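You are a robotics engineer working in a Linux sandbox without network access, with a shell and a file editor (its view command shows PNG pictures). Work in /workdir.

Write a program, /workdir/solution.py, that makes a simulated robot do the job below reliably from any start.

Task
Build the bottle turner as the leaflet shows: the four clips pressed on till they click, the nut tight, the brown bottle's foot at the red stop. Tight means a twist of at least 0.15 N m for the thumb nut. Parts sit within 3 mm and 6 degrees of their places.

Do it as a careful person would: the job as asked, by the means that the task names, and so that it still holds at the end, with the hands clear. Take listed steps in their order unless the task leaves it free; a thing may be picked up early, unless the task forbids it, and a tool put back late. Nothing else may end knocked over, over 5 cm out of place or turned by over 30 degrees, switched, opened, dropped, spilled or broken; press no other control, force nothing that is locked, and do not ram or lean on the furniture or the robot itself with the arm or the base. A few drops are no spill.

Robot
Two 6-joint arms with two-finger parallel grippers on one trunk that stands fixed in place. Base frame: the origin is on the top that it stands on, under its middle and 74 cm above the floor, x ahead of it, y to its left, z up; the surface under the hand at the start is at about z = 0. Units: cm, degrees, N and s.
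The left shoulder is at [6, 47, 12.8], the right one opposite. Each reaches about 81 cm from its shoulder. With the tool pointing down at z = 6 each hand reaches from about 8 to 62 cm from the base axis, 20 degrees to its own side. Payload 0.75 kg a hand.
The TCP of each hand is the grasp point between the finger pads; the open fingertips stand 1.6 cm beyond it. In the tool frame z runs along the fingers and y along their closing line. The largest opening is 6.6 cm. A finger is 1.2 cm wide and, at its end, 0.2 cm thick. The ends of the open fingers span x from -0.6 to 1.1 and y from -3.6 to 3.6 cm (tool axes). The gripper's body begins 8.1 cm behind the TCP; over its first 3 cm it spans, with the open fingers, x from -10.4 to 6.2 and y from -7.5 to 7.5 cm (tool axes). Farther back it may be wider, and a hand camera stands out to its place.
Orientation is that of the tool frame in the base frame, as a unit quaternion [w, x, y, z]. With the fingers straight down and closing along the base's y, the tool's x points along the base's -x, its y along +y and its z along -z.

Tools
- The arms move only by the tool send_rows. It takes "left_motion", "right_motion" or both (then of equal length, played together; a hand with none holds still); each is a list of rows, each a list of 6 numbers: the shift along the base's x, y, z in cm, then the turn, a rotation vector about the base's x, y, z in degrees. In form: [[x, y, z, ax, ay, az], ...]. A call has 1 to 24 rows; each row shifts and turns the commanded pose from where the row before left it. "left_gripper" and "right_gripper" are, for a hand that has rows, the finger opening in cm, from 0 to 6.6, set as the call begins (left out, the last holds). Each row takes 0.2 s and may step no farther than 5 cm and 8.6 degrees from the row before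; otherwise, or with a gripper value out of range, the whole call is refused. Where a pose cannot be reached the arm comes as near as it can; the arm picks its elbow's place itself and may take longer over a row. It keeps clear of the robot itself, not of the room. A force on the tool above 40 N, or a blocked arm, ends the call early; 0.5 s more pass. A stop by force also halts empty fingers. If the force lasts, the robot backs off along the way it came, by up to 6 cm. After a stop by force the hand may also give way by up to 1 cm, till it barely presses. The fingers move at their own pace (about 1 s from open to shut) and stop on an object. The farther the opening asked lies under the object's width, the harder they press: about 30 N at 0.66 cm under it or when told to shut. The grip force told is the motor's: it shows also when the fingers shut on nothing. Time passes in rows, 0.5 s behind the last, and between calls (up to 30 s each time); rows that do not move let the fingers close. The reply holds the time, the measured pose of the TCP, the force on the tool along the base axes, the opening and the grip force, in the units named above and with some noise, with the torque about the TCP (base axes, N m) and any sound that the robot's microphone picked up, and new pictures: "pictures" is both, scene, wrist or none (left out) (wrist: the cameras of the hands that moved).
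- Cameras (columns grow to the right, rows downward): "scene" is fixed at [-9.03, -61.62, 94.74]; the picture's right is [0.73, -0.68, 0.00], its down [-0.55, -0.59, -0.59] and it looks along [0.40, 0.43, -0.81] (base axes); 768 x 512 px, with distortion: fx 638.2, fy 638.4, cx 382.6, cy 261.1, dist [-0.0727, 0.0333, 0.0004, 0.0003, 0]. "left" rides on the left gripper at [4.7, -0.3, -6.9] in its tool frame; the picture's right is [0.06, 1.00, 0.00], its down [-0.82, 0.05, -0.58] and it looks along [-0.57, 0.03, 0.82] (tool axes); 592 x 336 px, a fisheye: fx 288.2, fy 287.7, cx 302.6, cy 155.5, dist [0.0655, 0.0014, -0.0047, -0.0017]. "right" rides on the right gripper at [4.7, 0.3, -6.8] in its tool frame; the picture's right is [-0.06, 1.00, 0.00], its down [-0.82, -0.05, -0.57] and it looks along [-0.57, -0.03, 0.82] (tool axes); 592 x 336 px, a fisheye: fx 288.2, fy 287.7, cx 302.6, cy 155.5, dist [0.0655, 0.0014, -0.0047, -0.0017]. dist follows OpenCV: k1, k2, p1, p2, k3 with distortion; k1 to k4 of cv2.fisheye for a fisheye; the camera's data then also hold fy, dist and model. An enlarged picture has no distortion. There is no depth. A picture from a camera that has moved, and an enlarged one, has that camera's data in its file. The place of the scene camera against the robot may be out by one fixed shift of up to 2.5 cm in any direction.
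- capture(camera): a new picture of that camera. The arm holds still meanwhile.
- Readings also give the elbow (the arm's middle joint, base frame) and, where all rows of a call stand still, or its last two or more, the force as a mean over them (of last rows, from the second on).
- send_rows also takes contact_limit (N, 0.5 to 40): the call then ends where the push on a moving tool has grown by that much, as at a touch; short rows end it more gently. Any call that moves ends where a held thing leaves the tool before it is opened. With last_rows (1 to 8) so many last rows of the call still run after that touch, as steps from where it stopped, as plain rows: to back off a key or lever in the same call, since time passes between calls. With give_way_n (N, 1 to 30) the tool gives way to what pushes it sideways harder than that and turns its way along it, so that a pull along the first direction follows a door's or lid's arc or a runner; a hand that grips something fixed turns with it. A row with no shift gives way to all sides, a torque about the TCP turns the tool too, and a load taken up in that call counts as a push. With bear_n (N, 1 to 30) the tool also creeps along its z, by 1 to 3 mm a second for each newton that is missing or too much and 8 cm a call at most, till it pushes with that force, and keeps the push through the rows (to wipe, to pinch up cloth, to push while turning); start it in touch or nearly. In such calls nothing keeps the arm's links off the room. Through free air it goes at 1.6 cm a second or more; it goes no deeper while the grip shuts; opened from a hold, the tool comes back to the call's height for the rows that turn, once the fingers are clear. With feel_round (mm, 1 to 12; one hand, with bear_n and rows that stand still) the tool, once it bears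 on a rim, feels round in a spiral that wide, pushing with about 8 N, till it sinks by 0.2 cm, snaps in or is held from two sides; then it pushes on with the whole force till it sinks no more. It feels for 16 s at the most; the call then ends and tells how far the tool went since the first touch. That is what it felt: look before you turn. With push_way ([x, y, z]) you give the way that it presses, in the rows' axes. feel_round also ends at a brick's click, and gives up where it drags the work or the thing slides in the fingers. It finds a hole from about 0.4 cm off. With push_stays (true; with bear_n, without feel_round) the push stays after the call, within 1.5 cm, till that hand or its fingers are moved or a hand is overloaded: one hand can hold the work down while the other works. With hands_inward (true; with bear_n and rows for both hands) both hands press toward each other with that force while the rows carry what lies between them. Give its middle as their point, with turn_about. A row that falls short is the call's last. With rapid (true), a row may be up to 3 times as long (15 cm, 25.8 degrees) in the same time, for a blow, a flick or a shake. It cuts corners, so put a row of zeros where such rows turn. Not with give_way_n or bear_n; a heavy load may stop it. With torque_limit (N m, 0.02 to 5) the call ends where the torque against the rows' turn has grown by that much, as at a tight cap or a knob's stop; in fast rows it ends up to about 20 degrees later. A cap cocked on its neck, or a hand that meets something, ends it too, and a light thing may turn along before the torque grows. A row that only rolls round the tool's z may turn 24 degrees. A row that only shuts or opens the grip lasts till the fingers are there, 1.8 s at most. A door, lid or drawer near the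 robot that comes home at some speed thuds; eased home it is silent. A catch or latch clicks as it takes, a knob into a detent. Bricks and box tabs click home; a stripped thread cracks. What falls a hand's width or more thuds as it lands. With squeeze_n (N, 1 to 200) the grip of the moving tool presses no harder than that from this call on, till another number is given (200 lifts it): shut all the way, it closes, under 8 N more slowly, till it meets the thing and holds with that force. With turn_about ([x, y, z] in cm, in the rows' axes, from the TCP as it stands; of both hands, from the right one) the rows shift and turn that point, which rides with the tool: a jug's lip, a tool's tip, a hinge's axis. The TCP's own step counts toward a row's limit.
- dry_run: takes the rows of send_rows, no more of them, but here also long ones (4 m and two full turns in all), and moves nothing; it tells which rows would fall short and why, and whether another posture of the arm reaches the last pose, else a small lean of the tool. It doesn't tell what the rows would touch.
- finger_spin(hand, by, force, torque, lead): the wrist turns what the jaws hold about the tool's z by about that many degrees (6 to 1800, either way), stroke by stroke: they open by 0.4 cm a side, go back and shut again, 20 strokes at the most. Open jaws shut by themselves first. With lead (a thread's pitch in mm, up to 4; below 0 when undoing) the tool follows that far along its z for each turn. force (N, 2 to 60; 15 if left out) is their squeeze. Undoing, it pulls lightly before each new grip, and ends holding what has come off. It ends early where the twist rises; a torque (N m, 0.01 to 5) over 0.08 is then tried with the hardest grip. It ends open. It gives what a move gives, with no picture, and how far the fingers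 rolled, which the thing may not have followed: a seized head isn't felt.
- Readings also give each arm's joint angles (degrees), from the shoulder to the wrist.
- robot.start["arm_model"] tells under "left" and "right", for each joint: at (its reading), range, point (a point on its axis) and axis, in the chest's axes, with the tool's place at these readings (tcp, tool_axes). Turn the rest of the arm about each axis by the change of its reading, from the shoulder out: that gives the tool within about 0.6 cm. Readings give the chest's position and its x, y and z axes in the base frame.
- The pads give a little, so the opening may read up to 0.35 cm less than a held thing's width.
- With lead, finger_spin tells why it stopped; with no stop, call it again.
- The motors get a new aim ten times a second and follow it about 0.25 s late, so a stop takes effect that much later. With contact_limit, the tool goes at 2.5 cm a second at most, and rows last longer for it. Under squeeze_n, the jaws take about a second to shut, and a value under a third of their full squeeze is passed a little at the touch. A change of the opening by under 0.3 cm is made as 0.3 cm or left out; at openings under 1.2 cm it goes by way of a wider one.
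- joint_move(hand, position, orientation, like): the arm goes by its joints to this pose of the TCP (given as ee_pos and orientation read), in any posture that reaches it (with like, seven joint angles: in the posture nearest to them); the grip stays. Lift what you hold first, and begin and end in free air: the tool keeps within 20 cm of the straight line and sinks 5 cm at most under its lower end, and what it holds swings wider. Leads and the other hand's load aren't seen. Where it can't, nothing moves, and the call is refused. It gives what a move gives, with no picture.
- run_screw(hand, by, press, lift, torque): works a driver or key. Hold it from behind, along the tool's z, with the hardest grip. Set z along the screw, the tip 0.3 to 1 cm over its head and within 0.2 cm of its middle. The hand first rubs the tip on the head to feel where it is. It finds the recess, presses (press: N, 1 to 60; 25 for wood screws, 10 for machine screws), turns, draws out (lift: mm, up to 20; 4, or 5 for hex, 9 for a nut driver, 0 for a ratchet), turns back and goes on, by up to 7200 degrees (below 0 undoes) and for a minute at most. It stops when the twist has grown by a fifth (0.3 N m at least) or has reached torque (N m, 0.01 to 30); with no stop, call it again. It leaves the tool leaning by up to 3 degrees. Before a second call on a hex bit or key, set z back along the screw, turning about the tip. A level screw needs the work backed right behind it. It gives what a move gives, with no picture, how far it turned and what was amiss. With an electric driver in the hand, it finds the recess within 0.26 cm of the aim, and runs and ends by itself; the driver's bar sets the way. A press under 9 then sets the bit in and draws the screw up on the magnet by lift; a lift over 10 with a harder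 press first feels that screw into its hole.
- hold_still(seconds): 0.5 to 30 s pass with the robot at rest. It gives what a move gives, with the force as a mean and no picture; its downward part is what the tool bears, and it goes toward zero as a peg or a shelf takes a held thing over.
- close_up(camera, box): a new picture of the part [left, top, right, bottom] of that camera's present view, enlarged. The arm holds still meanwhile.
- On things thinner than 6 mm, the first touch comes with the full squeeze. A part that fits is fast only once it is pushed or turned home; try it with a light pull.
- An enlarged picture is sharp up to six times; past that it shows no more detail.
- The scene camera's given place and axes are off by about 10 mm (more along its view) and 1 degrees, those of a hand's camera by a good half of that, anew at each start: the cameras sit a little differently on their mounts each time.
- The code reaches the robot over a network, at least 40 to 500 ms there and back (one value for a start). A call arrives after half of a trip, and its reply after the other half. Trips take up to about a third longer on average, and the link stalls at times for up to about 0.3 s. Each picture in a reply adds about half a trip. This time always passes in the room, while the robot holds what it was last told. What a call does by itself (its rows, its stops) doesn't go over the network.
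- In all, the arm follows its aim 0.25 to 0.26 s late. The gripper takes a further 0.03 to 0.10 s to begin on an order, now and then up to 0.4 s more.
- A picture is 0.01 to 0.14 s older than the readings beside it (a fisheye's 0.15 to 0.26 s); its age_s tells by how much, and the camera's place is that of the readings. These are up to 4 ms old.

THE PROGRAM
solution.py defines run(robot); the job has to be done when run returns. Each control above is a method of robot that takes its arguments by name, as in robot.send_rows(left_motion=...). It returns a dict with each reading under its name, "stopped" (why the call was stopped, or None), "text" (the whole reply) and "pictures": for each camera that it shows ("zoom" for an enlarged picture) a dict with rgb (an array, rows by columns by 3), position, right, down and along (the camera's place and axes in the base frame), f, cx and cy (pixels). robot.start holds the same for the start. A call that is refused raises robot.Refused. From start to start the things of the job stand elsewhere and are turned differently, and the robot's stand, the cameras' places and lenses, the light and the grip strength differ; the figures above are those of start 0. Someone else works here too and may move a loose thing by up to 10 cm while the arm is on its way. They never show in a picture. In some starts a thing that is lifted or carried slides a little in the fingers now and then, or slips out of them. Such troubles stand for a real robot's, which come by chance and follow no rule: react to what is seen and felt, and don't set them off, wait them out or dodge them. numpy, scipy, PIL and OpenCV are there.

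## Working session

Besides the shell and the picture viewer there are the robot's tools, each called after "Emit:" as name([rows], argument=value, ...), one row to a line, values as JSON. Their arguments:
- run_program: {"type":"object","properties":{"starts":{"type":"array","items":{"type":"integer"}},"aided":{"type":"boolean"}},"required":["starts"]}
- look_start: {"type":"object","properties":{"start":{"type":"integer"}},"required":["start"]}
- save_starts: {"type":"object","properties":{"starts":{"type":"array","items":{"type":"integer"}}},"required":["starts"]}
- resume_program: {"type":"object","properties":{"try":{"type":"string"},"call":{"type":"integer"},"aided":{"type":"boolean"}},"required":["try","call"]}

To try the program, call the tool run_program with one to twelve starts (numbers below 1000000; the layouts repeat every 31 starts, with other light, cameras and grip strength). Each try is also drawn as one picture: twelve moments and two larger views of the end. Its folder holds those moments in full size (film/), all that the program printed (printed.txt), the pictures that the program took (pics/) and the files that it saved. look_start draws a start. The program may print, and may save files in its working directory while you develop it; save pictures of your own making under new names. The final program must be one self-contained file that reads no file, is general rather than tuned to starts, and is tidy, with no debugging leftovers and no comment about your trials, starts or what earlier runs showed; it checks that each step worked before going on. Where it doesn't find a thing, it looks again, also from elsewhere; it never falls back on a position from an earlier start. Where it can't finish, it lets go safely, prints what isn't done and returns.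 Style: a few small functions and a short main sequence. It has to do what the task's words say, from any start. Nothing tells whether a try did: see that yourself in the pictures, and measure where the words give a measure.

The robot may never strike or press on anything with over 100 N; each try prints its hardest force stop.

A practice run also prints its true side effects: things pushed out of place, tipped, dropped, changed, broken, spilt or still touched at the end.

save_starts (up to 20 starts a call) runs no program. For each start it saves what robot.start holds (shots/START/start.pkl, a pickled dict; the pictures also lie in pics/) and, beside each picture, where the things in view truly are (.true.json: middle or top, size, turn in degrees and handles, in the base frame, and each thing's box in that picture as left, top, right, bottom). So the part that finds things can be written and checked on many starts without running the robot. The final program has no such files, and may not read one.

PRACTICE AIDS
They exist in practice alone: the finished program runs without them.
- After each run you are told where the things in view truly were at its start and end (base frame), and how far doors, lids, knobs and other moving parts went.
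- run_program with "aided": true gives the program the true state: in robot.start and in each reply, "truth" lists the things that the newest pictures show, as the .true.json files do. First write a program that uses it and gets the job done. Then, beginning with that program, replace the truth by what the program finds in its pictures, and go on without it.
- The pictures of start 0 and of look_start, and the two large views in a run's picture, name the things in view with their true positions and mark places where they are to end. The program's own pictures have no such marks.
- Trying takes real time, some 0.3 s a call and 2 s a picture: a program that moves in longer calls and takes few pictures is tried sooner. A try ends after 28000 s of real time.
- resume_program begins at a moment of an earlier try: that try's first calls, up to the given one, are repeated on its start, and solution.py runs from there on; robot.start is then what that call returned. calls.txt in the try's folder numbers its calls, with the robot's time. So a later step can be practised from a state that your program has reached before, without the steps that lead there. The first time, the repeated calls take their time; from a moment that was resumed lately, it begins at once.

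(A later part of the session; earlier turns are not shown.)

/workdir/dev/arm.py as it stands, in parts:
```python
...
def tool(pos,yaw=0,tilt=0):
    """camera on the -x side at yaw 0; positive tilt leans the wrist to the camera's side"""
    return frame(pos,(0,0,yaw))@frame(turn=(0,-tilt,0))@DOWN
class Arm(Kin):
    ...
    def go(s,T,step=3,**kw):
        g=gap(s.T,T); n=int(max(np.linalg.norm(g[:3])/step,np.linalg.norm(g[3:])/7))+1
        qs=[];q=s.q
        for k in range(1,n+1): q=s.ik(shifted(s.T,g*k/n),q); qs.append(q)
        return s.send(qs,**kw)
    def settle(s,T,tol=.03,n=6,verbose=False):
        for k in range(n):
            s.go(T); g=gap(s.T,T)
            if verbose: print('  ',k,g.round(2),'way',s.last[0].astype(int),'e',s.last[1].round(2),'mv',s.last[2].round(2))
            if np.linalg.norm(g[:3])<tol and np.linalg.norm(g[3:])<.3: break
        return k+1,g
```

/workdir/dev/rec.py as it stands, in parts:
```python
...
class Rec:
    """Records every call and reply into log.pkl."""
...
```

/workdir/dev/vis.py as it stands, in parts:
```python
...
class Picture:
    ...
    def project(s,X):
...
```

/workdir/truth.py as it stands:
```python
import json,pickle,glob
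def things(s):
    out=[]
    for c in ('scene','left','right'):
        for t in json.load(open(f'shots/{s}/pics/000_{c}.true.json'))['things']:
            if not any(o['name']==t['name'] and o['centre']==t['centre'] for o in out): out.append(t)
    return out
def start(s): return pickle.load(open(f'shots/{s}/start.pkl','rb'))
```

```bash
cd /workdir/dev; for f in rec.py vis.py shapes.py kin.py arm.py; do echo "=== $f"; cat $f; done
```

```text
=== rec.py
import pickle, time, numpy as np
class Rec:
    """Records every call and reply into log.pkl."""
    def __init__(s, robot):
        s.r=robot; s.start=robot.start; s.Refused=robot.Refused; s.n=0; s.f=open('log.pkl','wb'); s.dump('start',{},robot.start,0)
    def dump(s,name,kw,rep,dt):
        import cv2
        rep=dict(rep); pics={}
        for c,p in (rep.get('pictures') or {}).items():
            q=dict(p); q['rgb']=cv2.imencode('.png',np.ascontiguousarray(p['rgb']),[cv2.IMWRITE_PNG_COMPRESSION,1])[1]; pics[c]=q
        rep['pictures']=pics
        pickle.dump((s.n,name,kw,rep,dt),s.f); s.f.flush()
    def __getattr__(s,name):
        def call(**kw):
            t=time.time(); rep=getattr(s.r,name)(**kw); s.n+=1; s.dump(name,kw,rep,time.time()-t); return rep
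        return call
def load(d, decode=True):
    import cv2
    out=[]
    with open(d+'/log.pkl','rb') as f:
        while True:
            try: e=pickle.load(f)
            except Exception: break
            if decode:
                for p in e[3]['pictures'].values(): p['rgb']=cv2.imdecode(p['rgb'],1)
            out.append(e)
    return out
=== vis.py
"""Development copy of the picture and shape tools."""
import numpy as np, cv2, json
from scipy.spatial.transform import Rotation

def unit(v):
    v=np.asarray(v,float); return v/np.maximum(np.linalg.norm(v,axis=-1,keepdims=True),1e-12)
def frame(t=(0,0,0),turn=(0,0,0)):
    T=np.eye(4); T[:3,:3]=Rotation.from_rotvec(np.radians(turn)).as_matrix(); T[:3,3]=t; return T
def twist(T): return np.r_[T[:3,3],Rotation.from_matrix(T[:3,:3]).as_rotvec(degrees=True)]
def inv(T):
    I=np.eye(4); I[:3,:3]=T[:3,:3].T; I[:3,3]=-I[:3,:3]@T[:3,3]; return I
def apply(T,X): return np.asarray(X,float)@T[:3,:3].T+T[:3,3]
def ortho(M):
    u,_,v=np.linalg.svd(M); return u@v

class Picture:
    def __init__(s,p):
        s.rgb=np.asarray(p['rgb']); s.T=np.eye(4); s.T[:3,:3]=ortho(np.c_[p['right'],p['down'],p['along']]); s.T[:3,3]=p['position']
        s.f=np.array([p['f'],p.get('fy',p['f'])]); s.c=np.array([p['cx'],p['cy']]); s.model=p.get('model'); s.k=p.get('dist')
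        s.img=cv2.GaussianBlur(s.rgb.astype(np.float32),(0,0),0.7)
    def project(s,X):
        P=apply(inv(s.T),X); z=P[...,2:]
        if s.model=='fisheye':
            r=np.maximum(np.linalg.norm(P[...,:2],axis=-1,keepdims=True),1e-9); a=np.arctan2(r,z); k=s.k
            q=P[...,:2]/r*a*(1+k[0]*a**2+k[1]*a**4+k[2]*a**6+k[3]*a**8)
        else:
            q=P[...,:2]/np.maximum(z,1e-3)
            if s.model=='radial':
                k=s.k;x,y=q[...,0],q[...,1];r2=x*x+y*y;g=1+k[0]*r2+k[1]*r2**2+k[4]*r2**3
                q=np.stack([x*g+2*k[2]*x*y+k[3]*(r2+2*x*x),y*g+k[2]*(r2+2*y*y)+2*k[3]*x*y],-1)
        return q*s.f+s.c
def loadpic(path):
    c=json.load(open(path.replace('.png','.json'))); c['rgb']=cv2.imread(path)[:,:,::-1].copy(); return Picture(c)

def rect(x,y,w,h,z,r=0):
    if not r: return np.array([[x+a*w/2,y+b*h/2,z] for a,b in ((1,1),(-1,1),(-1,-1),(1,-1))],float)
    return np.array([[x+a*(w/2-r)+r*np.cos(t),y+b*(h/2-r)+r*np.sin(t),z] for k,(a,b) in enumerate(((1,1),(-1,1),(-1,-1),(1,-1))) for t in (k+np.linspace(0,1,6))*np.pi/2])
def circle(x,y,d,z,n=40):
    t=np.arange(n)*2*np.pi/n; return np.c_[x+d/2*np.cos(t),y+d/2*np.sin(t),np.full(n,z)]

class Shape:
    def __init__(s): s.E=[]; s.solids=[]; s.tags=[]
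    def loft(s,rings,colour=None,T=np.eye(4)):
        r=apply(T,rings); nx=np.roll(r,-1,1); m,n=r.shape[:2]
        side=unit(np.cross(nx[1:]-r[:-1],r[1:]-nx[:-1])); ax=unit(np.cross(r[0],nx[0]).sum(0))
        N=np.concatenate([np.tile(-ax,(1,n,1)),side,np.tile(ax,(1,n,1))])
        e=np.concatenate([np.stack([r,nx,N[:-1],N[1:]],2).reshape(-1,4,3),np.stack([r[:-1],r[1:],np.roll(side,1,1),side],2).reshape(-1,4,3)])
        s.E.append(e); s.tags+=[(colour,0)]*len(e)
        for k in range(m-1):
            A=np.r_[side[k],[-ax,ax]]; s.solids.append((A,(A@np.r_[r[k],r[k+1]].T).max(1)))
        return s
    def rim(s,ring,colour=None):
        nx=np.roll(ring,-1,0); up=np.tile([0,0,1.],(len(ring),1))
        s.E.append(np.stack([ring,nx,up,unit(np.cross(up,nx-ring))],1)); s.tags+=[(colour,1)]*len(ring); return s
    def done(s,step,like=None):
        E=np.concatenate(s.E)
        if like is None:
            n=np.maximum(np.round(np.linalg.norm(E[:,1]-E[:,0],axis=1)/step),1).astype(int)
            s.i=np.repeat(np.arange(len(E)),n); s.t=np.concatenate([(np.arange(k)+.5)/k for k in n])
        else: s.i,s.t=like.i,like.t
        e=E[s.i]; s.X=e[:,0]+s.t[:,None]*(e[:,1]-e[:,0]); s.D=unit(e[:,1]-e[:,0]); s.N1=e[:,2]; s.N2=e[:,3]
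        s.isrim=np.array([t[1] for t in s.tags],bool)[s.i]; s.sharp=(s.N1*s.N2).sum(1)<0.85
        if like is None:
            s.ok=np.ones(len(s.X),bool)
            for A,b in s.solids:
                for N in (s.N1,s.N2): s.ok&=~(((s.X+0.01*N)@A.T-b).max(1)<1e-4)|s.isrim
        return s
def hidden(solids,eye,X,grow):
    out=np.zeros(len(X),bool)
    for A,b in solids:
        room=b+grow-A@eye; rate=(X-eye)@A.T
        with np.errstate(divide='ignore',invalid='ignore'): t=room/rate
        out|=np.where(rate<0,t,0).max(1)<np.where(rate>0,t,1).min(1).clip(max=1)
    return out
def outline(shape,T,pic,covers=()):
    eye=apply(inv(T),pic.T[:3,3]); v=eye-shape.X
    a=(shape.N1*v).sum(1)>0; b=(shape.N2*v).sum(1)>0
    i=np.flatnonzero(shape.ok&np.where(shape.isrim,a,(a^b)|(a&b&shape.sharp)))
    W=apply(T,shape.X[i]); u=pic.project(W); h,w=pic.rgb.shape[:2]
    k=(u>4).all(1)&(u[:,0]<w-5)&(u[:,1]<h-5); i=i[k]
    i=i[~hidden(shape.solids,eye,shape.X[i],-0.01)]
    for sh,Tc in covers: i=i[~hidden(sh.solids,apply(inv(Tc),pic.T[:3,3]),apply(inv(Tc)@T,shape.X[i]),0.1)]
    W=apply(T,shape.X[i]); u=pic.project(W); d=unit(pic.project(apply(T,shape.X[i]+0.01*shape.D[i]))-u); n=np.c_[d[:,1],-d[:,0]]
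    return i,u,n
def scan(pic,u,n,L):
    s=np.arange(-L-2,L+3); t=np.c_[-n[:,1],n[:,0]]
    C=0
    for o in (-1.5,0,1.5):
        p=(u[:,None]+s[None,:,None]*n[:,None]+o*t[:,None]).astype(np.float32)
        C=C+cv2.remap(pic.img,p[...,0],p[...,1],cv2.INTER_LINEAR,borderMode=cv2.BORDER_REPLICATE)/3
    G=np.linalg.norm(C[:,2:]-C[:,:-2],axis=2)/2; s=s[1:-1]
    S=np.sqrt(G[:,1:-1])*np.exp(-.5*(s[1:-1]/(0.8*L))**2)*((G[:,1:-1]>=G[:,2:])&(G[:,1:-1]>=G[:,:-2]))
    j=S.argmax(1)+1; r=np.arange(len(u)); a,b,c=G[r,j-1],G[r,j],G[r,j+1]
    off=s[j]+0.5*(a-c)/np.minimum(a-2*b+c,-1e-6)
    return off,(b>1.5)&(S.max(1)>0)
def draw(pic,items,scale=1):
    im=cv2.resize(np.ascontiguousarray(pic.rgb[:,:,::-1]),None,fx=scale,fy=scale,interpolation=cv2.INTER_CUBIC)
    for u,col in items:
        for p in u: cv2.circle(im,(int(round(((p[0]+.5)*scale-.5)*16)),int(round(((p[1]+.5)*scale-.5)*16))),10,col,-1,cv2.LINE_AA,4)
    return im

from scipy.optimize import least_squares
def measure(make,par,obs,free,step=0.2,Ls=(12,6,3,3),sig=None,verbose=True,sel=None):
    """obs: list of (pose key, picture); poses: dict in par['poses']."""
    poses=par['poses']; keys=list(poses)
    for L in Ls:
        sh=make(par).done(step); cor=[]
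        for key,pic in obs:
            i,u,n=outline(sh,poses[key],pic)
            off,ok=scan(pic,u,n,L)
            if sel: ok&=sel(sh,i,pic,u+off[:,None]*n,n)
            cor.append((i[ok],(u+off[:,None]*n)[ok],n[ok]))
        def unpack(x):
            p=dict(par); p.update(zip(free,x[:len(free)])); d=x[len(free):].reshape(-1,6)
            return p,{k:poses[k]@frame(d[j,:3],d[j,3:]) for j,k in enumerate(keys)},d
        def res(x):
            p,Ts,d=unpack(x); s2=make(p).done(step,sh)
            r=[((pic.project(apply(Ts[key],s2.X[i]))-u)*n).sum(1) for (key,pic),(i,u,n) in zip(obs,cor)]
            return np.concatenate(r+[(d/np.array(sig or [3,3,3,5,5,5])).ravel()*.3,(x[:len(free)]-[par[f] for f in free])*1.0])
        o=least_squares(res,np.r_[[par[f] for f in free],np.zeros(6*len(keys))],loss='cauchy',f_scale=max(L/8,.35),x_scale='jac',max_nfev=25)
        p,Ts,_=unpack(o.x); par.update(p); poses.update(Ts); par['poses']=poses
    if verbose:
        print('median res',np.median(abs(o.fun)).round(2),'n',len(o.fun),{f:round(float(par[f]),3) for f in free})
    return par
def show(make,par,obs,out,step=0.2,cols=3,scale=1):
    import sys; sys.path.insert(0,'/workdir')
    from montage import montage
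    sh=make(par).done(step)
    montage([draw(pic,[(outline(sh,par['poses'][k],pic)[1],(255,0,255))]) for k,pic in obs],out,cols,scale)
def pnp(T,pairs,sig=(3,3,3,3,3,3)):
    """pairs: (picture, model point, pixel)"""
    def res(x):
        Tn=T@frame(x[:3],x[3:]); return np.r_[np.concatenate([p.project(apply(Tn,X))-u for p,X,u in pairs]),x/np.array(sig)]
    x=least_squares(res,np.zeros(6)).x; return T@frame(x[:3],x[3:])
=== shapes.py
from vis import *
def base_shape(step=0.2):
    s=Shape()
    s.loft([rect(0,0,32,16,0,.8),rect(0,0,32,16,1.2,.8),rect(0,0,32,16,2.4,.8)])
    s.loft([rect(7.8,5.5,4.2,3.8,2.4,.3),rect(7.8,5.5,4.2,3.8,4.6,.3)])
    s.rim(rect(7.8,5.5,2.26,1.86,4.6))
    for x in (-13.4,3.4):
        for y in (.6,-4.6): s.rim(rect(x,y,1.46,2.26,2.4))
    s.rim(circle(-11,-2,1.48,2.4)); s.rim(rect(10,-2,9.12,5.72,2.4))
    return s.done(step)
def fit(shape,T,pics,Ls=(12,6,3,3),covers=()):
    for L in Ls:
        Js=[];rs=[]
        for pic in pics:
            i,u,n=outline(shape,T,pic,covers); off,ok=scan(pic,u,n,L); i,u,n,off=i[ok],u[ok],n[ok],off[ok]
            J=np.stack([((pic.project(apply(T@frame(d[:3],d[3:]),shape.X[i]))-u)*n).sum(1)/1e-3 for d in np.eye(6)*1e-3],1)
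            Js.append(J);rs.append(off)
        J=np.concatenate(Js);r=np.concatenate(rs);x=np.zeros(6)
        for c in (L/2,L/4,L/8,L/8):
            w=1/(1+((r-J@x)/max(c,.3))**2); x=np.linalg.solve(J.T@(J*w[:,None])+np.eye(6)*.1,J.T@(w*r))
        T=T@frame(x[:3],x[3:])
    return T,np.median(abs(r-J@x)),len(r)
=== kin.py
from vis import *
J6=[0,1,3,4,5,6]
class Kin:
    def __init__(s,start,side):
        m=start['arm_model'][side]; s.side=side
        s.chest=np.array([0,0,12.8]); s.q0=np.array(m['at'])[J6]
        s.pt=np.array(m['point'])[J6]+s.chest; s.ax=unit(np.array(m['axis'])[J6])
        s.T0=np.eye(4); s.T0[:3,:3]=ortho(np.array(m['tool_axes']).T); s.T0[:3,3]=np.array(m['tcp'])+s.chest
    def fk(s,q):
        T=np.eye(4); P=[];A=[]
        for p,a,d in zip(s.pt,s.ax,q-s.q0):
            P.append(apply(T,p));A.append(T[:3,:3]@a)
            S=frame(turn=a*d); S[:3,3]=p-S[:3,:3]@p; T=T@S
        T=T@s.T0; P=np.array(P);A=np.array(A)
        return T,np.r_[np.radians(np.cross(A,T[:3,3]-P)).T,A.T],P
    def ik(s,T,q):
        for _ in range(30):
            F,J,_=s.fk(q); e=gap(F,T)
            if abs(e).max()<1e-5: break
            d=np.linalg.solve(J.T@J+1e-6*np.eye(6),J.T@e); q=q+d*min(1,20/abs(d).max())
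        return q
    def read(s,r):
        w,x,y,z=r[s.side+'_orientation']; T=np.eye(4); T[:3,:3]=Rotation.from_quat([x,y,z,w]).as_matrix(); T[:3,3]=r[s.side+'_ee_pos']
        q=np.array(r[s.side+'_joint angles'])[J6]; F,J,P=s.fk(q)
        Je=np.zeros((3,6))
        for k in range(2): Je[:,k]=np.radians(np.cross(J[3:,k],P[2]-P[k]))
        W=np.array([100,100,100,15,15,15.])
        A=np.r_[J*W[:,None],np.eye(6)*30,Je*50]; b=np.r_[gap(F,T)*W,np.zeros(6),(np.array(r[s.side+'_elbow'])-P[2])*50]
        d=np.linalg.lstsq(A,b,rcond=None)[0]
        return q+d,(b-A@d)
    def torque(s,r,q):
        J=s.fk(q)[1]; return np.degrees(J[:3].T)@r[s.side+'_ft_force']/100+J[3:].T@r[s.side+'_moment']
def gap(A,B): return np.r_[B[:3,3]-A[:3,3],Rotation.from_matrix(B[:3,:3]@A[:3,:3].T).as_rotvec(degrees=True)]
def shifted(T,row):
    N=T.copy(); N[:3,3]+=row[:3]; N[:3,:3]=frame(turn=row[3:])[:3,:3]@T[:3,:3]; return N
=== arm.py
from kin import *
DOWN=frame(turn=(0,180,0))
def tool(pos,yaw=0,tilt=0):
    """camera on the -x side at yaw 0; positive tilt leans the wrist to the camera's side"""
    return frame(pos,(0,0,yaw))@frame(turn=(0,-tilt,0))@DOWN
class Arm(Kin):
    def __init__(s,robot,side):
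        super().__init__(robot.start,side); s.robot=robot; s.note(robot.start); s.cmd=s.T.copy()
        s.x=np.array([[0,h] for h in (.15,1.2,.5,.1,.25,.1)]); s.P=np.array([np.diag([.5,h/2])**2 for h in s.x[:,1]]); s.log=[]
    def note(s,r):
        s.r=r; s.q=s.read(r)[0]; s.T=s.fk(s.q)[0]
    def send(s,qs,dead=0.03,**kw):
        rows=[];cmd=s.cmd;prev=s.q;q0=s.q
        for q in qs:
            way=np.sign(q-prev)*(abs(q-prev)>dead)
            qc=q+s.x[:,0]+way*s.x[:,1]; N=s.fk(qc)[0]; g=gap(cmd,N)
            n=int(max(np.linalg.norm(g[:3])/4.9,np.linalg.norm(g[3:])/8.4))+1
            rows+=[list(g/n)]*n; cmd=N; prev=q
        for k in range(0,len(rows),24):
            r=getattr(s.robot,'send_rows')(**{s.side+'_motion':rows[k:k+24]},**kw)
        s.cmd=cmd; s.note(r); moved=s.q-q0
        for j in range(6):
            s.P[j]+=np.diag([1,1])*(abs(moved).max()*.004+.01)**2*s.x[j,1]**2*4
            if way[j]*moved[j]>0.05:
                h=np.array([1,way[j]]); k=s.P[j]@h/(h@s.P[j]@h+(.03+.08*s.x[j,1])**2)
                s.x[j]+=k*(qc[j]-s.q[j]-h@s.x[j]); s.P[j]-=np.outer(k,h@s.P[j])
        s.last=(way,qc-s.q,moved)
        return r
    def go(s,T,step=3,**kw):
        g=gap(s.T,T); n=int(max(np.linalg.norm(g[:3])/step,np.linalg.norm(g[3:])/7))+1
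        qs=[];q=s.q
        for k in range(1,n+1): q=s.ik(shifted(s.T,g*k/n),q); qs.append(q)
        return s.send(qs,**kw)
    def settle(s,T,tol=.03,n=6,verbose=False):
        for k in range(n):
            s.go(T); g=gap(s.T,T)
            if verbose: print('  ',k,g.round(2),'way',s.last[0].astype(int),'e',s.last[1].round(2),'mv',s.last[2].round(2))
            if np.linalg.norm(g[:3])<tol and np.linalg.norm(g[3:])<.3: break
        return k+1,g
```

```bash
cd /workdir/dev; for f in col.py m_finger.py m_base.py bp.py ../montage.py ../solution.py; do echo "=== $f"; cat $f; done; sed -i "s#f'shots/#f'/workdir/shots/#g" ../truth.py; python3 col.py
```

```text
=== col.py
from vis import *
import sys; sys.path.insert(0,'..')
from truth import *
from montage import montage
def logs(img): return np.log(img.astype(np.float32)+6)
def white(p):
    g=np.stack(np.meshgrid(np.arange(12,46,.7),np.arange(-50,50,.7),[0]),-1).reshape(-1,3)
    u=p.project(g).round().astype(int); h,w=p.rgb.shape[:2]; k=(u>=0).all(1)&(u[:,0]<w)&(u[:,1]<h)
    x=logs(p.img[u[k,1],u[k,0]]); x=x[x[:,1]>np.log(90)]; c=x-x[:,1:2]
    s=c[:,0]-c[:,2]; m=np.median(c[s<=np.percentile(s,40)],0)
    for _ in range(3): m=np.median(c[np.linalg.norm(c-m,axis=1)<.1],0)
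    return m
if __name__=='__main__':
    W=[]
    im=np.zeros((900,1500,3),np.uint8)+30
    for s in range(40):
        st=start(s)
        for c in ('scene','left','right'):
            p=Picture(st['pictures'][c]); w=white(p); W.append(w)
            x=logs(p.img)-w; g=np.abs(cv2.Laplacian(cv2.GaussianBlur(x,(0,0),1),-1)).sum(2)+np.abs(cv2.Sobel(x,-1,1,0)).sum(2)/8+np.abs(cv2.Sobel(x,-1,0,1)).sum(2)/8
            mask=np.zeros(g.shape,bool)
            for t in json.load(open(f'../shots/{s}/pics/000_{c}.true.json'))['things']:
                if 'box' in t: l,tp,r,b=t['box']; mask[max(tp,0):b,max(l,0):r]=True
            k=(g<.15)&mask&(x[...,1]>np.log(25)); a=(x[...,0]-x[...,1])[k]; b=(x[...,2]-x[...,1])[k]
            im[np.clip((300-b*250).astype(int),0,899),np.clip((400+a*500).astype(int),0,1499)]=np.clip(np.exp(x[k])-6,0,255)[:,::-1]
    for a in np.arange(-.6,2.2,.2): cv2.line(im,(int(400+a*500),0),(int(400+a*500),8),(255,255,255)); cv2.putText(im,'%.1f'%a,(int(390+a*500),22),0,.4,(255,255,255))
    for b in np.arange(-2.2,1.2,.2): cv2.putText(im,'%.1f'%b,(0,int(304-b*250)),0,.4,(255,255,255))
    cv2.imwrite('../tmp/m.png',im); W=np.array(W); print(W.min(0),W.max(0),np.median(W,0))
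=== m_finger.py
from kin import *
from rec import load
import sys; sys.path.insert(0,'..')
from montage import montage
np.set_printoptions(precision=2,suppress=True,linewidth=200)
def make(p,w):
    s=Shape()
    for g in (1,-1):
        rings=[]
        for z,x0,x1,y0,y1 in ((-3,p['X0'],p['X1'],p['Y0'],p['Y1']),(1.6,-p['h'],p['h'],p['y0'],p['y1'])):
            rings.append(rect((x0+x1)/2,g*(w/2+(y0+y1)/2),x1-x0,y1-y0,z))
        s.loft(rings)
    s.done(.1); s.ok&=s.X[:,2]>-2.7; s.sharp[:]=False
    return s
def fitall(par,obs,poses,free,Ls,sig=np.array([.5,.5,.5,.6,.6,.6]),nom=None):
    keys=list(poses)
    for L in Ls:
        cor=[]
        for key,pic,w in obs:
            sh=make(par,w); i,u,n=outline(sh,poses[key],pic); off,ok=scan(pic,u,n,L); cor.append((sh,i[ok],(u+off[:,None]*n)[ok],n[ok]))
        def unpack(x):
            p=dict(par); p.update(zip(free,x[:len(free)])); d=x[len(free):].reshape(-1,6)
            return p,{k:poses[k]@frame(d[j,:3],d[j,3:]) for j,k in enumerate(keys)}
        def res(x):
            p,Ts=unpack(x); r=[]
            for (key,pic,w),(sh,i,u,n) in zip(obs,cor):
                s2=make(p,w).done(.1,sh) if free else sh
                r.append(((pic.project(apply(Ts[key],s2.X[i]))-u)*n).sum(1))
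            return np.concatenate(r+[twist(Ts[k])/sig*.3 for k in keys])
        o=least_squares(res,np.r_[[par[f] for f in free],np.zeros(6*len(keys))],loss='cauchy',f_scale=max(L/8,.35),x_scale='jac',max_nfev=20)
        p,Ts=unpack(o.x); par.update(p); poses.update(Ts)
    return np.median(abs(o.fun))
def inhand(p,st,side):
    q=Picture(p); q.T=inv(Kin(st,side).T0)@Picture(st['pictures'][side]).T; return q
if __name__=='__main__':
    log=load('../runs/009_start0'); st=log[0][3]
    zs=[(e[3]['pictures']['zoom'],log[k-1][3]) for k,e in enumerate(log) if e[1]=='close_up']
    obs=[(side,inhand(zs[k][0],st,side),zs[k][1][side+'_gripper_width']) for side,ks in (('left',(0,1,2,3)),('right',(5,6,7,8))) for k in ks]
    par=dict(h=.46,y0=0,y1=.15,X0=-1.4,X1=1.4,Y0=.1,Y1=1.7)
    poses={'left':frame([.35,-.59,-.4]),'right':frame()}
    fitall(par,obs[:4],poses,[],(30,15)); fitall(par,obs[:4],poses,list(par),(15,10,6,4))
    fitall(par,obs[4:],poses,[],(50,30,15,8))
    print(fitall(par,obs,poses,list(par),(6,4,3)),{k:round(float(v),3) for k,v in par.items()},{k:twist(T) for k,T in poses.items()})
    montage([draw(pic,[(outline(make(par,w),poses[k],pic)[1],(255,0,255))])[120:450] for k,pic,w in obs[::2]],'../tmp/m.png',2,1.3)
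    import pickle; pickle.dump(par,open('../tmp/finger_par.pkl','wb'))
=== m_base.py
from vis import *
import pickle
def make(p):
    s=Shape(); H=p['H']
    s.loft([rect(0,0,32,p['W'],p['H0'],p['r']),rect(0,0,32,p['W'],H,p['r'])])
    s.loft([rect(0,0,32,p['W'],0,p['r']),rect(0,0,32,p['W'],p['H0'],p['r'])])
    s.loft([rect(p['bx'],p['by'],p['bw'],p['bh'],H,p['br']),rect(p['bx'],p['by'],p['bw'],p['bh'],p['BH'],p['br'])])
    s.rim(rect(p['sx'],p['sy'],p['sw'],p['sh'],p['BH']))
    for x in (p['x0'],p['x1']):
        for y in (p['y0'],p['y1']): s.rim(rect(x,y,p['hw'],p['hh'],H))
    s.rim(circle(p['px'],p['py'],p['pd'],H)); s.rim(rect(p['qx'],p['qy'],p['qw'],p['qh'],H))
    return s
par=dict(H=2.4,H0=1.2,W=16,r=.8,bx=7.8,by=5.3,bw=4.2,bh=3.6,br=.3,BH=4.6,sx=7.8,sy=5.3,sw=2.28,sh=1.85,x0=-13.4,x1=3.4,y0=.6,y1=-4.55,hw=1.45,hh=2.25,px=-11,py=-1.95,pd=1.45,qx=10,qy=-2,qw=9.1,qh=5.7)
if __name__=='__main__':
    o30=[(30,loadpic(f'../runs/005_start30/pics/00{k}_zoom.png')) for k in (2,3,4)]
    o16=[(16,loadpic(f'../runs/005_start16/pics/00{k}_zoom.png')) for k in (2,3,4)]
    par['poses']={30:frame([39.1,2.5,0],[0,0,-93])@frame([1.42,-2.7,1.4]),16:frame([34.2,1.3,0],[0,0,-88])}
    # align start 16 by two picked points
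    from bp import *
    c=cam('../runs/005_start16/pics/002_zoom.png'); X=bp(c,(857-653)/.85,295/.85,2.4); par['poses'][16][:3,3]+=X-apply(par['poses'][16],[-11,-1.95,2.4])
    measure(make,par,o30+o16,[],Ls=(25,15,8))
    measure(make,par,o30+o16,[k for k in par if k!='poses'],Ls=(8,5,3,3))
    show(make,par,o30+o16,'../tmp/m.png',scale=.85)
    print({k:twist(T).round(2) for k,T in par['poses'].items()})
    pickle.dump(par,open('../tmp/base_par.pkl','wb'))
=== bp.py
import json,numpy as np
def cam(path):
    c=json.load(open(path.replace('.png','.json')));return {k:np.array(v) if isinstance(v,list) else v for k,v in c.items()}
def bp(c,u,v,z):
    d=c['along']+c['right']*(u-c['cx'])/c['f']+c['down']*(v-c['cy'])/c['f'];return c['position']+d*(z-c['position'][2])/d[2]
=== ../montage.py
import cv2,numpy as np,sys
def montage(files,out,cols=2,scale=1.0,labels=None):
    ims=[cv2.imread(f) if isinstance(f,str) else f for f in files]
    ims=[cv2.resize(i,None,fx=scale,fy=scale,interpolation=cv2.INTER_AREA if scale<1 else cv2.INTER_CUBIC) for i in ims]
    h=max(i.shape[0] for i in ims);w=max(i.shape[1] for i in ims)
    rows=(len(ims)+cols-1)//cols
    M=np.zeros((rows*h,cols*w,3),np.uint8)
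    for k,i in enumerate(ims):
        r,c=divmod(k,cols);M[r*h:r*h+i.shape[0],c*w:c*w+i.shape[1]]=i
        l=labels[k] if labels else (files[k].split('/')[-1] if isinstance(files[k],str) else str(k))
        cv2.putText(M,str(l),(c*w+4,r*h+14),0,0.5,(0,255,255),1)
    cv2.imwrite(out,M)
if __name__=='__main__':
    montage(sys.argv[4:],sys.argv[1],int(sys.argv[2]),float(sys.argv[3]))
=== ../solution.py
import numpy as np, sys, time
sys.path.insert(0,'/workdir/dev')
from rec import Rec
from arm import *
np.set_printoptions(precision=2,suppress=True,linewidth=200)
def run(robot):
    robot=Rec(robot); t0=time.time()
    T=robot.start['truth']; get=lambda n:[t for t in T if t['name']==n]
    L=Arm(robot,'left');R=Arm(robot,'right')
    R.go(tool([30,-35,25]))
    L.go(tool([30,25,20]))
    for A in (L,R):
        for w in (6.6,4.5,3,1.5,0):
            A.go(A.T,**{A.side+'_gripper':w}); A.note(robot.hold_still(seconds=1)); robot.close_up(camera=A.side,box=[130,0,466,336])
        A.go(A.T,**{A.side+'_gripper':6.6})
    def shots(A,c,size,z,views):
        for yaw,tilt in views:
            P=tool([c[0],c[1],z],yaw,tilt); d=(z-c[2])*np.tan(np.radians(25+tilt)); P[:2,3]-=d*np.array([np.cos(np.radians(yaw)),np.sin(np.radians(yaw))])
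            A.go(P); A.settle(P,.3,2)
            p=Picture(robot.capture(camera=A.side)['pictures'][A.side]); u=p.project(np.array(c)); h=min(160,size*288/np.linalg.norm(p.T[:3,3]-c))
            u=np.clip(u,h,[592-h,336-h])
            robot.close_up(camera=A.side,box=[int(v) for v in (*(u-h),*(u+h))])
    t=get('bearing block')[1]; shots(L,t['centre'],4.5,9,[(t['yaw']+90,0),(t['yaw']+130,15),(t['yaw']+10,25)])
    t=get('bearing clip')[1]; shots(L,t['centre'],3.3,8,[(t['yaw']+90,0),(t['yaw']+50,20),(t['yaw']+10,25)])
    L.go(tool([30,30,20]))
    t=get('hopper post')[0]; c=np.array(t['centre']); c[2]=12.5; shots(R,c,3.3,18,[(0,0),(45,25),(-45,25)])
    t=get('stop peg')[0]; c=np.array(t['centre']); c[2]=6; shots(R,c,5,17,[(0,0)])
    print(time.time()-t0)
[-0.1311326   0.         -0.15330982] [0.15678358 0.         0.04192829] [ 0.04677808  0.         -0.06585097]
```

View /workdir/start0/pics/000_scene.png

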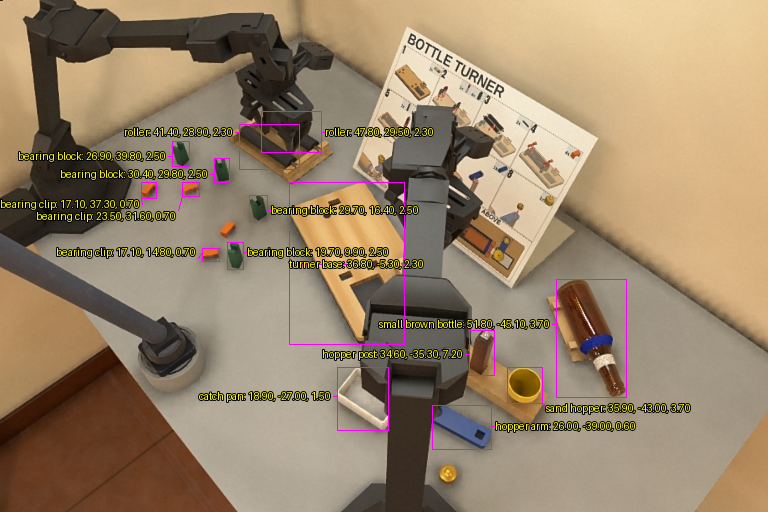

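View /workdir/tmp/m.png

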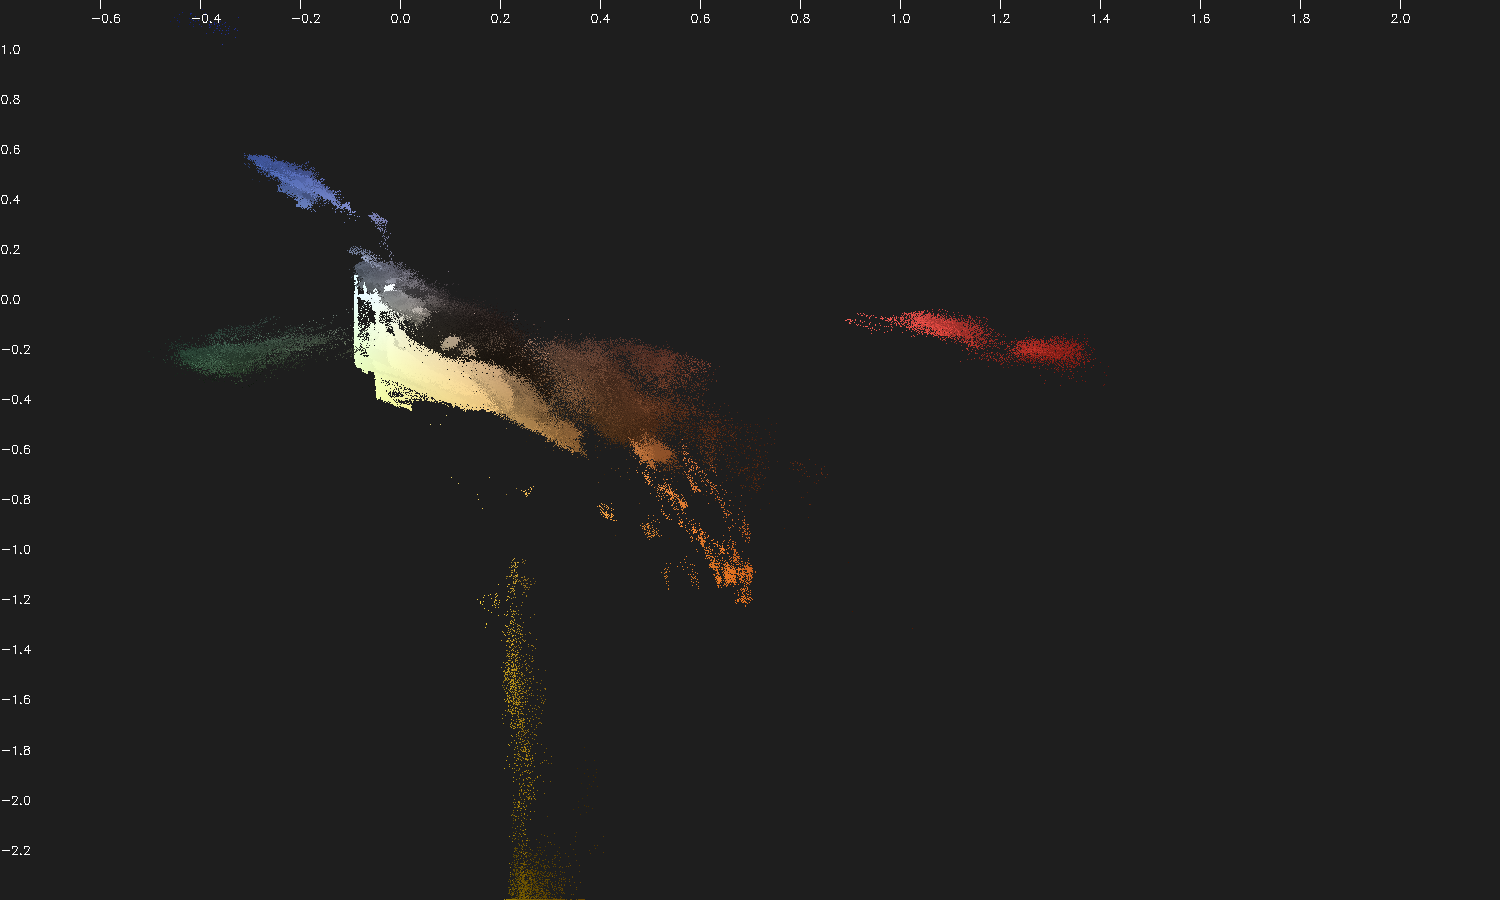

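```bash
cd /workdir; ls runs/009_start0/pics runs/005_start16/pics runs/005_start30/pics runs/004_start16/pics; python3 montage.py tmp/m2.png 4 0.65 $(ls runs/009_start0/pics/*zoom.png | tail -10)
```

```text
runs/004_start16/pics:
000_left.json
000_left.png
000_right.json
000_right.png
000_scene.json
000_scene.png
001_left.json
001_left.png
001_right.json
001_right.png
001_scene.json
001_scene.png
002_zoom.json
002_zoom.png
003_zoom.json
003_zoom.png
004_zoom.json
004_zoom.png
005_zoom.json
005_zoom.png
006_zoom.json
006_zoom.png
007_zoom.json
007_zoom.png
008_zoom.json
008_zoom.png
009_zoom.json
009_zoom.png
010_zoom.json
010_zoom.png
011_zoom.json
011_zoom.png

runs/005_start16/pics:
000_left.json
000_left.png
000_right.json
000_right.png
000_scene.json
000_scene.png
001_scene.json
001_scene.png
002_zoom.json
002_zoom.png
003_zoom.json
003_zoom.png
004_zoom.json
004_zoom.png
005_zoom.json
005_zoom.png
006_zoom.json
006_zoom.png
007_zoom.json
007_zoom.png
008_zoom.json
008_zoom.png
009_zoom.json
009_zoom.png
010_zoom.json
010_zoom.png
011_zoom.json
011_zoom.png
012_zoom.json
012_zoom.png
013_zoom.json
013_zoom.png
014_zoom.json
014_zoom.png
015_zoom.json
015_zoom.png
016_zoom.json
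016_zoom.png
017_zoom.json
017_zoom.png
018_zoom.json
018_zoom.png

runs/005_start30/pics:
000_left.json
000_left.png
000_right.json
000_right.png
000_scene.json
000_scene.png
001_scene.json
001_scene.png
002_zoom.json
002_zoom.png
003_zoom.json
003_zoom.png
004_zoom.json
004_zoom.png
005_zoom.json
005_zoom.png
006_zoom.json
006_zoom.png
007_zoom.json
007_zoom.png
008_zoom.json
008_zoom.png
009_zoom.json
009_zoom.png
010_zoom.json
010_zoom.png
011_zoom.json
011_zoom.png
012_zoom.json
012_zoom.png
013_zoom.json
013_zoom.png
014_zoom.json
014_zoom.png
016_zoom.json
016_zoom.png
017_zoom.json
017_zoom.png
018_zoom.json
018_zoom.png
019_zoom.json
019_zoom.png

runs/009_start0/pics:
000_left.json
000_left.png
000_right.json
000_right.png
000_scene.json
000_scene.png
006_zoom.json
006_zoom.png
009_zoom.json
009_zoom.png
013_zoom.json
013_zoom.png
017_zoom.json
017_zoom.png
020_zoom.json
020_zoom.png
025_zoom.json
025_zoom.png
029_zoom.json
029_zoom.png
032_zoom.json
032_zoom.png
036_zoom.json
036_zoom.png
039_zoom.json
039_zoom.png
045_left.json
045_left.png
046_zoom.json
046_zoom.png
051_left.json
051_left.png
052_zoom.json
052_zoom.png
057_left.json
057_left.png
058_zoom.json
058_zoom.png
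063_left.json
063_left.png
064_zoom.json
064_zoom.png
069_left.json
069_left.png
070_zoom.json
070_zoom.png
076_left.json
076_left.png
078_zoom.json
078_zoom.png
084_right.json
084_right.png
085_zoom.json
085_zoom.png
090_right.json
090_right.png
091_zoom.json
091_zoom.png
096_right.json
096_right.png
097_zoom.json
097_zoom.png
102_right.json
102_right.png
103_zoom.json
103_zoom.png
```

View /workdir/tmp/m2.png

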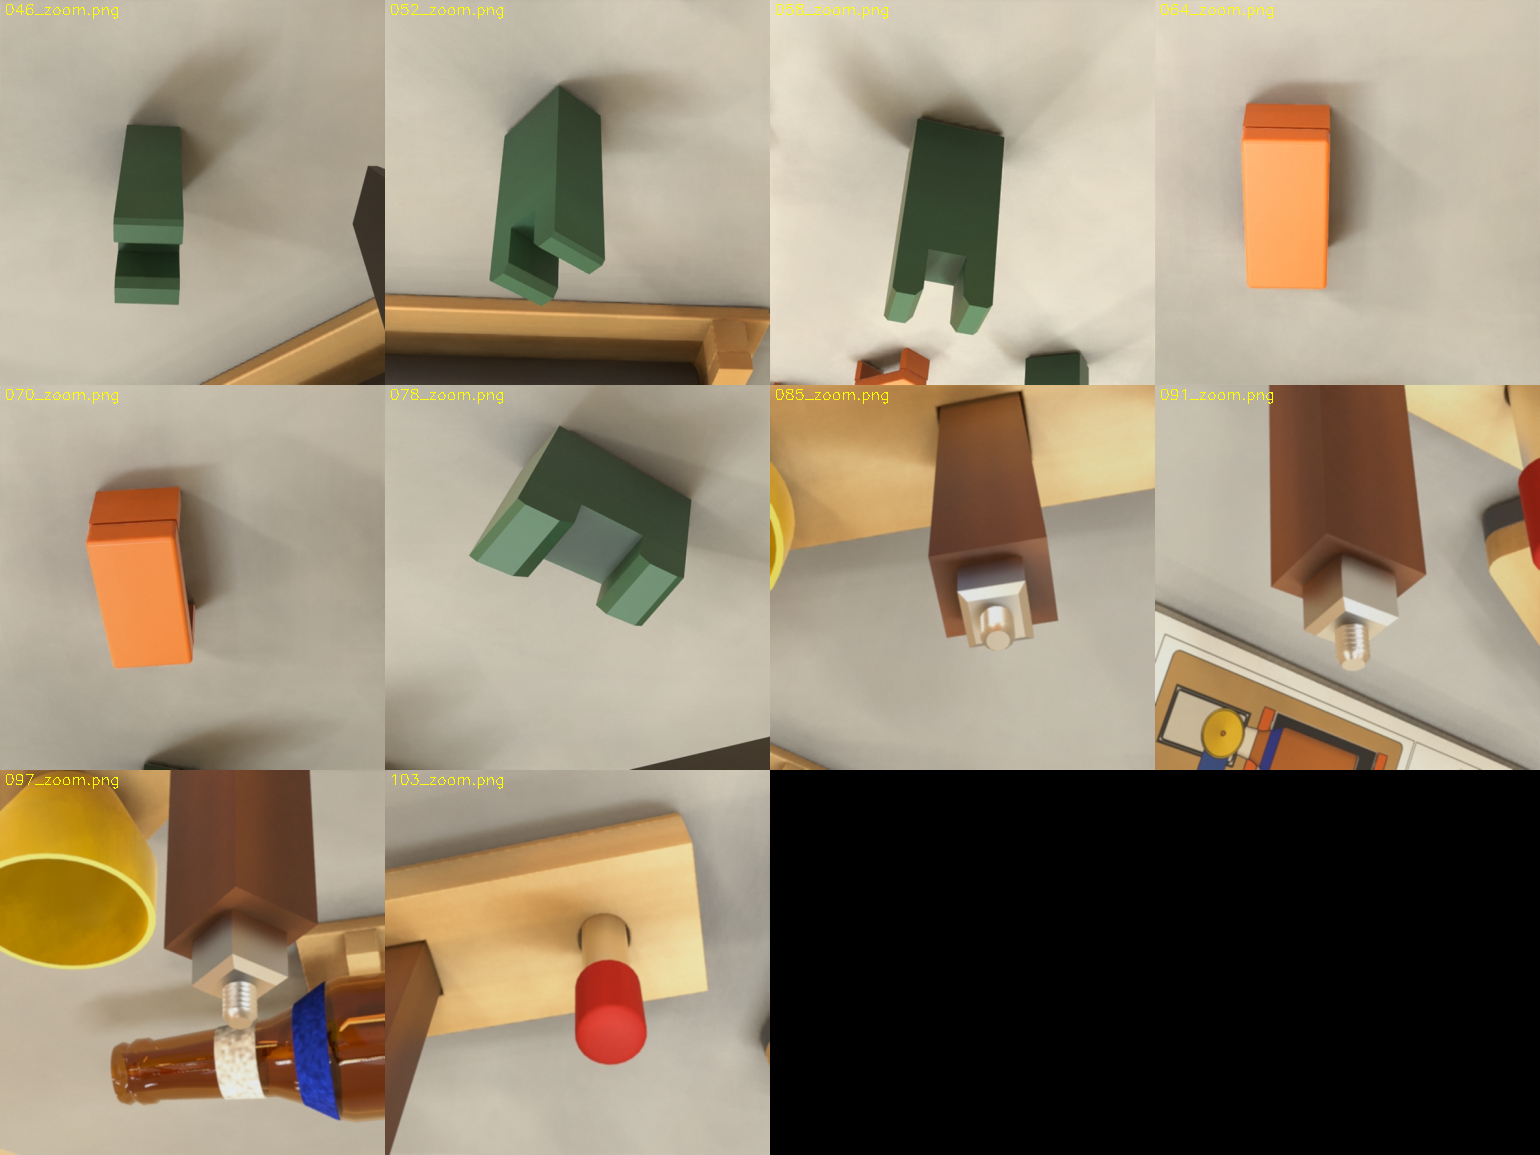

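```bash
cd /workdir
python3 - <<'E'
from truth import *
import numpy as np
st=start(0)
for s in ('left','right'):
    m=st['arm_model'][s]
    print(s,{k:m[k] for k in m})
print([ (t['name'],t['centre'],t.get('size'),t.get('yaw')) for t in things(0)])
print(st.keys())
E
cat > solution.py <<'E'
import numpy as np, sys, time
sys.path.insert(0,'/workdir/dev')
from rec import Rec
from arm import *
np.set_printoptions(precision=2,suppress=True,linewidth=200)
def run(robot):
    robot=Rec(robot); t0=time.time()
    T=robot.start['truth']; get=lambda n:[t for t in T if t['name']==n]
    L=Arm(robot,'left');R=Arm(robot,'right')
    def shots(A,c,size,z,views):
        for yaw,tilt in views:
            P=tool([c[0],c[1],z],yaw,tilt); d=(z-c[2])*np.tan(np.radians(25+tilt)); P[:2,3]-=d*np.array([np.cos(np.radians(yaw)),np.sin(np.radians(yaw))])
            A.go(P); A.settle(P,.3,2)
            p=Picture(robot.capture(camera=A.side)['pictures'][A.side]); u=p.project(np.array(c)); h=min(160,size*288/np.linalg.norm(p.T[:3,3]-c))
            u=np.clip(u,h,[592-h,336-h])
            robot.close_up(camera=A.side,box=[int(v) for v in (*(u-h),*(u+h))])
    L.go(tool([30,30,24],-20)); R.go(tool([28,-32,24],20))
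    for A in (L,R):
        for box in ([0,0,592,336],[60,0,540,336],[100,0,500,336]):
            p=robot.close_up(camera=A.side,box=box)['pictures']['zoom']; print(box,p['rgb'].shape,p['f'],p['cx'],p['cy'])
    t=get('roller')[0]; shots(L,t['centre'],12,16,[(t['yaw']+90,0),(t['yaw']+20,10)])
    c=np.array(t['centre'])+8.2*np.array([np.cos(np.radians(t['yaw'])),np.sin(np.radians(t['yaw'])),0]); shots(L,c,3.5,10,[(t['yaw']+90,0),(t['yaw']+130,20)])
    L.go(tool([30,30,24],-20))
    t=get('hopper arm')[0]; shots(R,t['centre'],7,17,[(0,-20),(70,0)])
    t=get('catch pan')[0]; shots(R,t['centre'],7,17,[(0,-20),(60,0)])
    t=get('sand hopper')[0]; shots(R,t['centre'],5,18,[(0,0),(-20,25)])
    t=get('small brown bottle')[0]; shots(R,t['centre'],13,20,[(0,0),(-20,15)])
    shots(R,[20,-40,.7],6,12,[(0,-20),(60,0)])
    # left looks at right's gripper
    R.go(tool([30,-25,22])); R.go(tool([28,-6,18],0),right_gripper=3)
    L.go(tool([28,20,22],-90,20)); L.go(tool([28,8,21],-90,55))
    for yaw in (0,45,90):
        R.go(tool([28,-8,18],yaw)); robot.close_up(camera='left',box=[130,0,466,336])
    print(time.time()-t0)
E
```

```text
left {'at': [52.47, 20.04, 0.0, 64.63, 0.0, 96.07, 52.41], 'range': [[-175.0, 175.0], [-104.0, 70.0], [0.0, 0.0], [2.0, 178.0], [-175.0, 175.0], [-105.0, 126.0], [-175.0, 175.0]], 'point': [[6.0, 47.0, -4.8], [6.0, 47.0, 0.0], [6.0, 47.0, 0.0], [15.67, 34.41, 26.15], [27.8, 18.62, 28.01], [33.86, 10.72, 28.94], [33.78, 10.83, 18.46]], 'axis': [[0.0, 0.0, -1.0], [0.7931, 0.6091, 0.0], [0.0, 0.0, 0.0], [0.7931, 0.6091, 0.0], [-0.6065, 0.7896, -0.093], [0.7931, 0.6091, 0.0001], [0.0077, -0.0102, 0.9999]], 'slides': [False, False, False, False, False, False, False], 'tcp': [33.72, 10.93, 8.96], 'tool_axes': [[-1.0, 0.0002, 0.0069], [0.0003, 0.9999,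 0.0102], [-0.0069, 0.0102, -0.9999]]}
right {'at': [41.28, 10.11, 0.0, 78.84, -0.02, 91.71, 41.13], 'range': [[-175.0, 175.0], [-104.0, 70.0], [0.0, 0.0], [2.0, 178.0], [-175.0, 175.0], [-105.0, 126.0], [-175.0, 175.0]], 'point': [[6.0, -47.0, -4.8], [6.0, -47.0, 0.0], [6.0, -47.0, 0.0], [14.36, -39.66, 28.49], [29.39, -26.46, 28.86], [36.9, -19.87, 29.04], [36.82, -19.95, 18.57]], 'axis': [[0.0, 0.0, 1.0], [-0.6598, 0.7515, 0.0], [0.0, 0.0, 0.0], [-0.6598, 0.7515, 0.0], [0.7513, 0.6597, 0.0183], [-0.6598, 0.7515, -0.0004], [-0.0084, -0.0079, -0.9999]], 'slides': [False, False, False, False, False, False, False], 'tcp': [36.74, -20.02, 9.07], 'tool_axes': [[-1.0, -0.0018, 0.0076], [-0.0019, 1.0, -0.0079], [-0.0076, -0.0079, -0.9999]]}
[('turner base', [36.8, -5.3, 2.3], [32.0, 16.0, 4.6], -107.0), ('bearing block', [26.9, 39.8, 2.5], [1.4, 2.2, 5.0], -71.0), ('bearing block', [30.4, 29.8, 2.5], [1.4, 2.2, 5.0], -123.0), ('bearing block', [19.7, 9.9, 2.5], [1.4, 2.2, 5.0], -57.0), ('bearing block', [29.7, 16.4, 2.5], [1.4, 2.2, 5.0], -88.0), ('roller', [41.4, 28.9, 2.3], [18.2, 2.8, 2.8], -85.0), ('roller', [47.8, 29.5, 2.3], [18.2, 2.8, 2.8], -85.0), ('small brown bottle', [51.8, -45.1, 3.7], [20.0, 5.8, 5.8], -122.0), ('stop peg', [33.5, -28.7, 4.7], [1.8, 1.8, 8.4], 99.0), ('hopper post', [34.6, -35.3, 7.2], [2.2, 1.8, 13.4], -81.0), ('hopper arm', [26.0, -39.0, 0.6], [3.0, 10.7, 1.2], -164.0), ('sand hopper', [35.9, -43.0, 3.7], [5.0, 5.0, 6.4], 99.0), ('catch pan', [18.9, -27.0, 1.5], [9.0, 5.6, 3.0], -78.0), ('bearing clip', [17.1, 37.3, 0.7], [1.4, 2.9, 1.4], -64.0), ('bearing clip', [23.5, 31.6, 0.7], [1.4, 2.9, 1.4], -100.0), ('bearing clip', [17.1, 14.8, 0.7], [1.4, 2.9, 1.4], -121.0)]
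dict_keys(['stopped', 'text', 'clock', 'left_ee_pos', 'left_orientation', 'left_ft_force', 'left_moment', 'left_gripper_width', 'left_finger_force', 'left_joint angles', 'left_elbow', 'right_ee_pos', 'right_orientation', 'right_ft_force', 'right_moment', 'right_gripper_width', 'right_finger_force', 'right_joint angles', 'right_elbow', 'chest position', 'chest axes', 'pictures', 'arm_model'])
```

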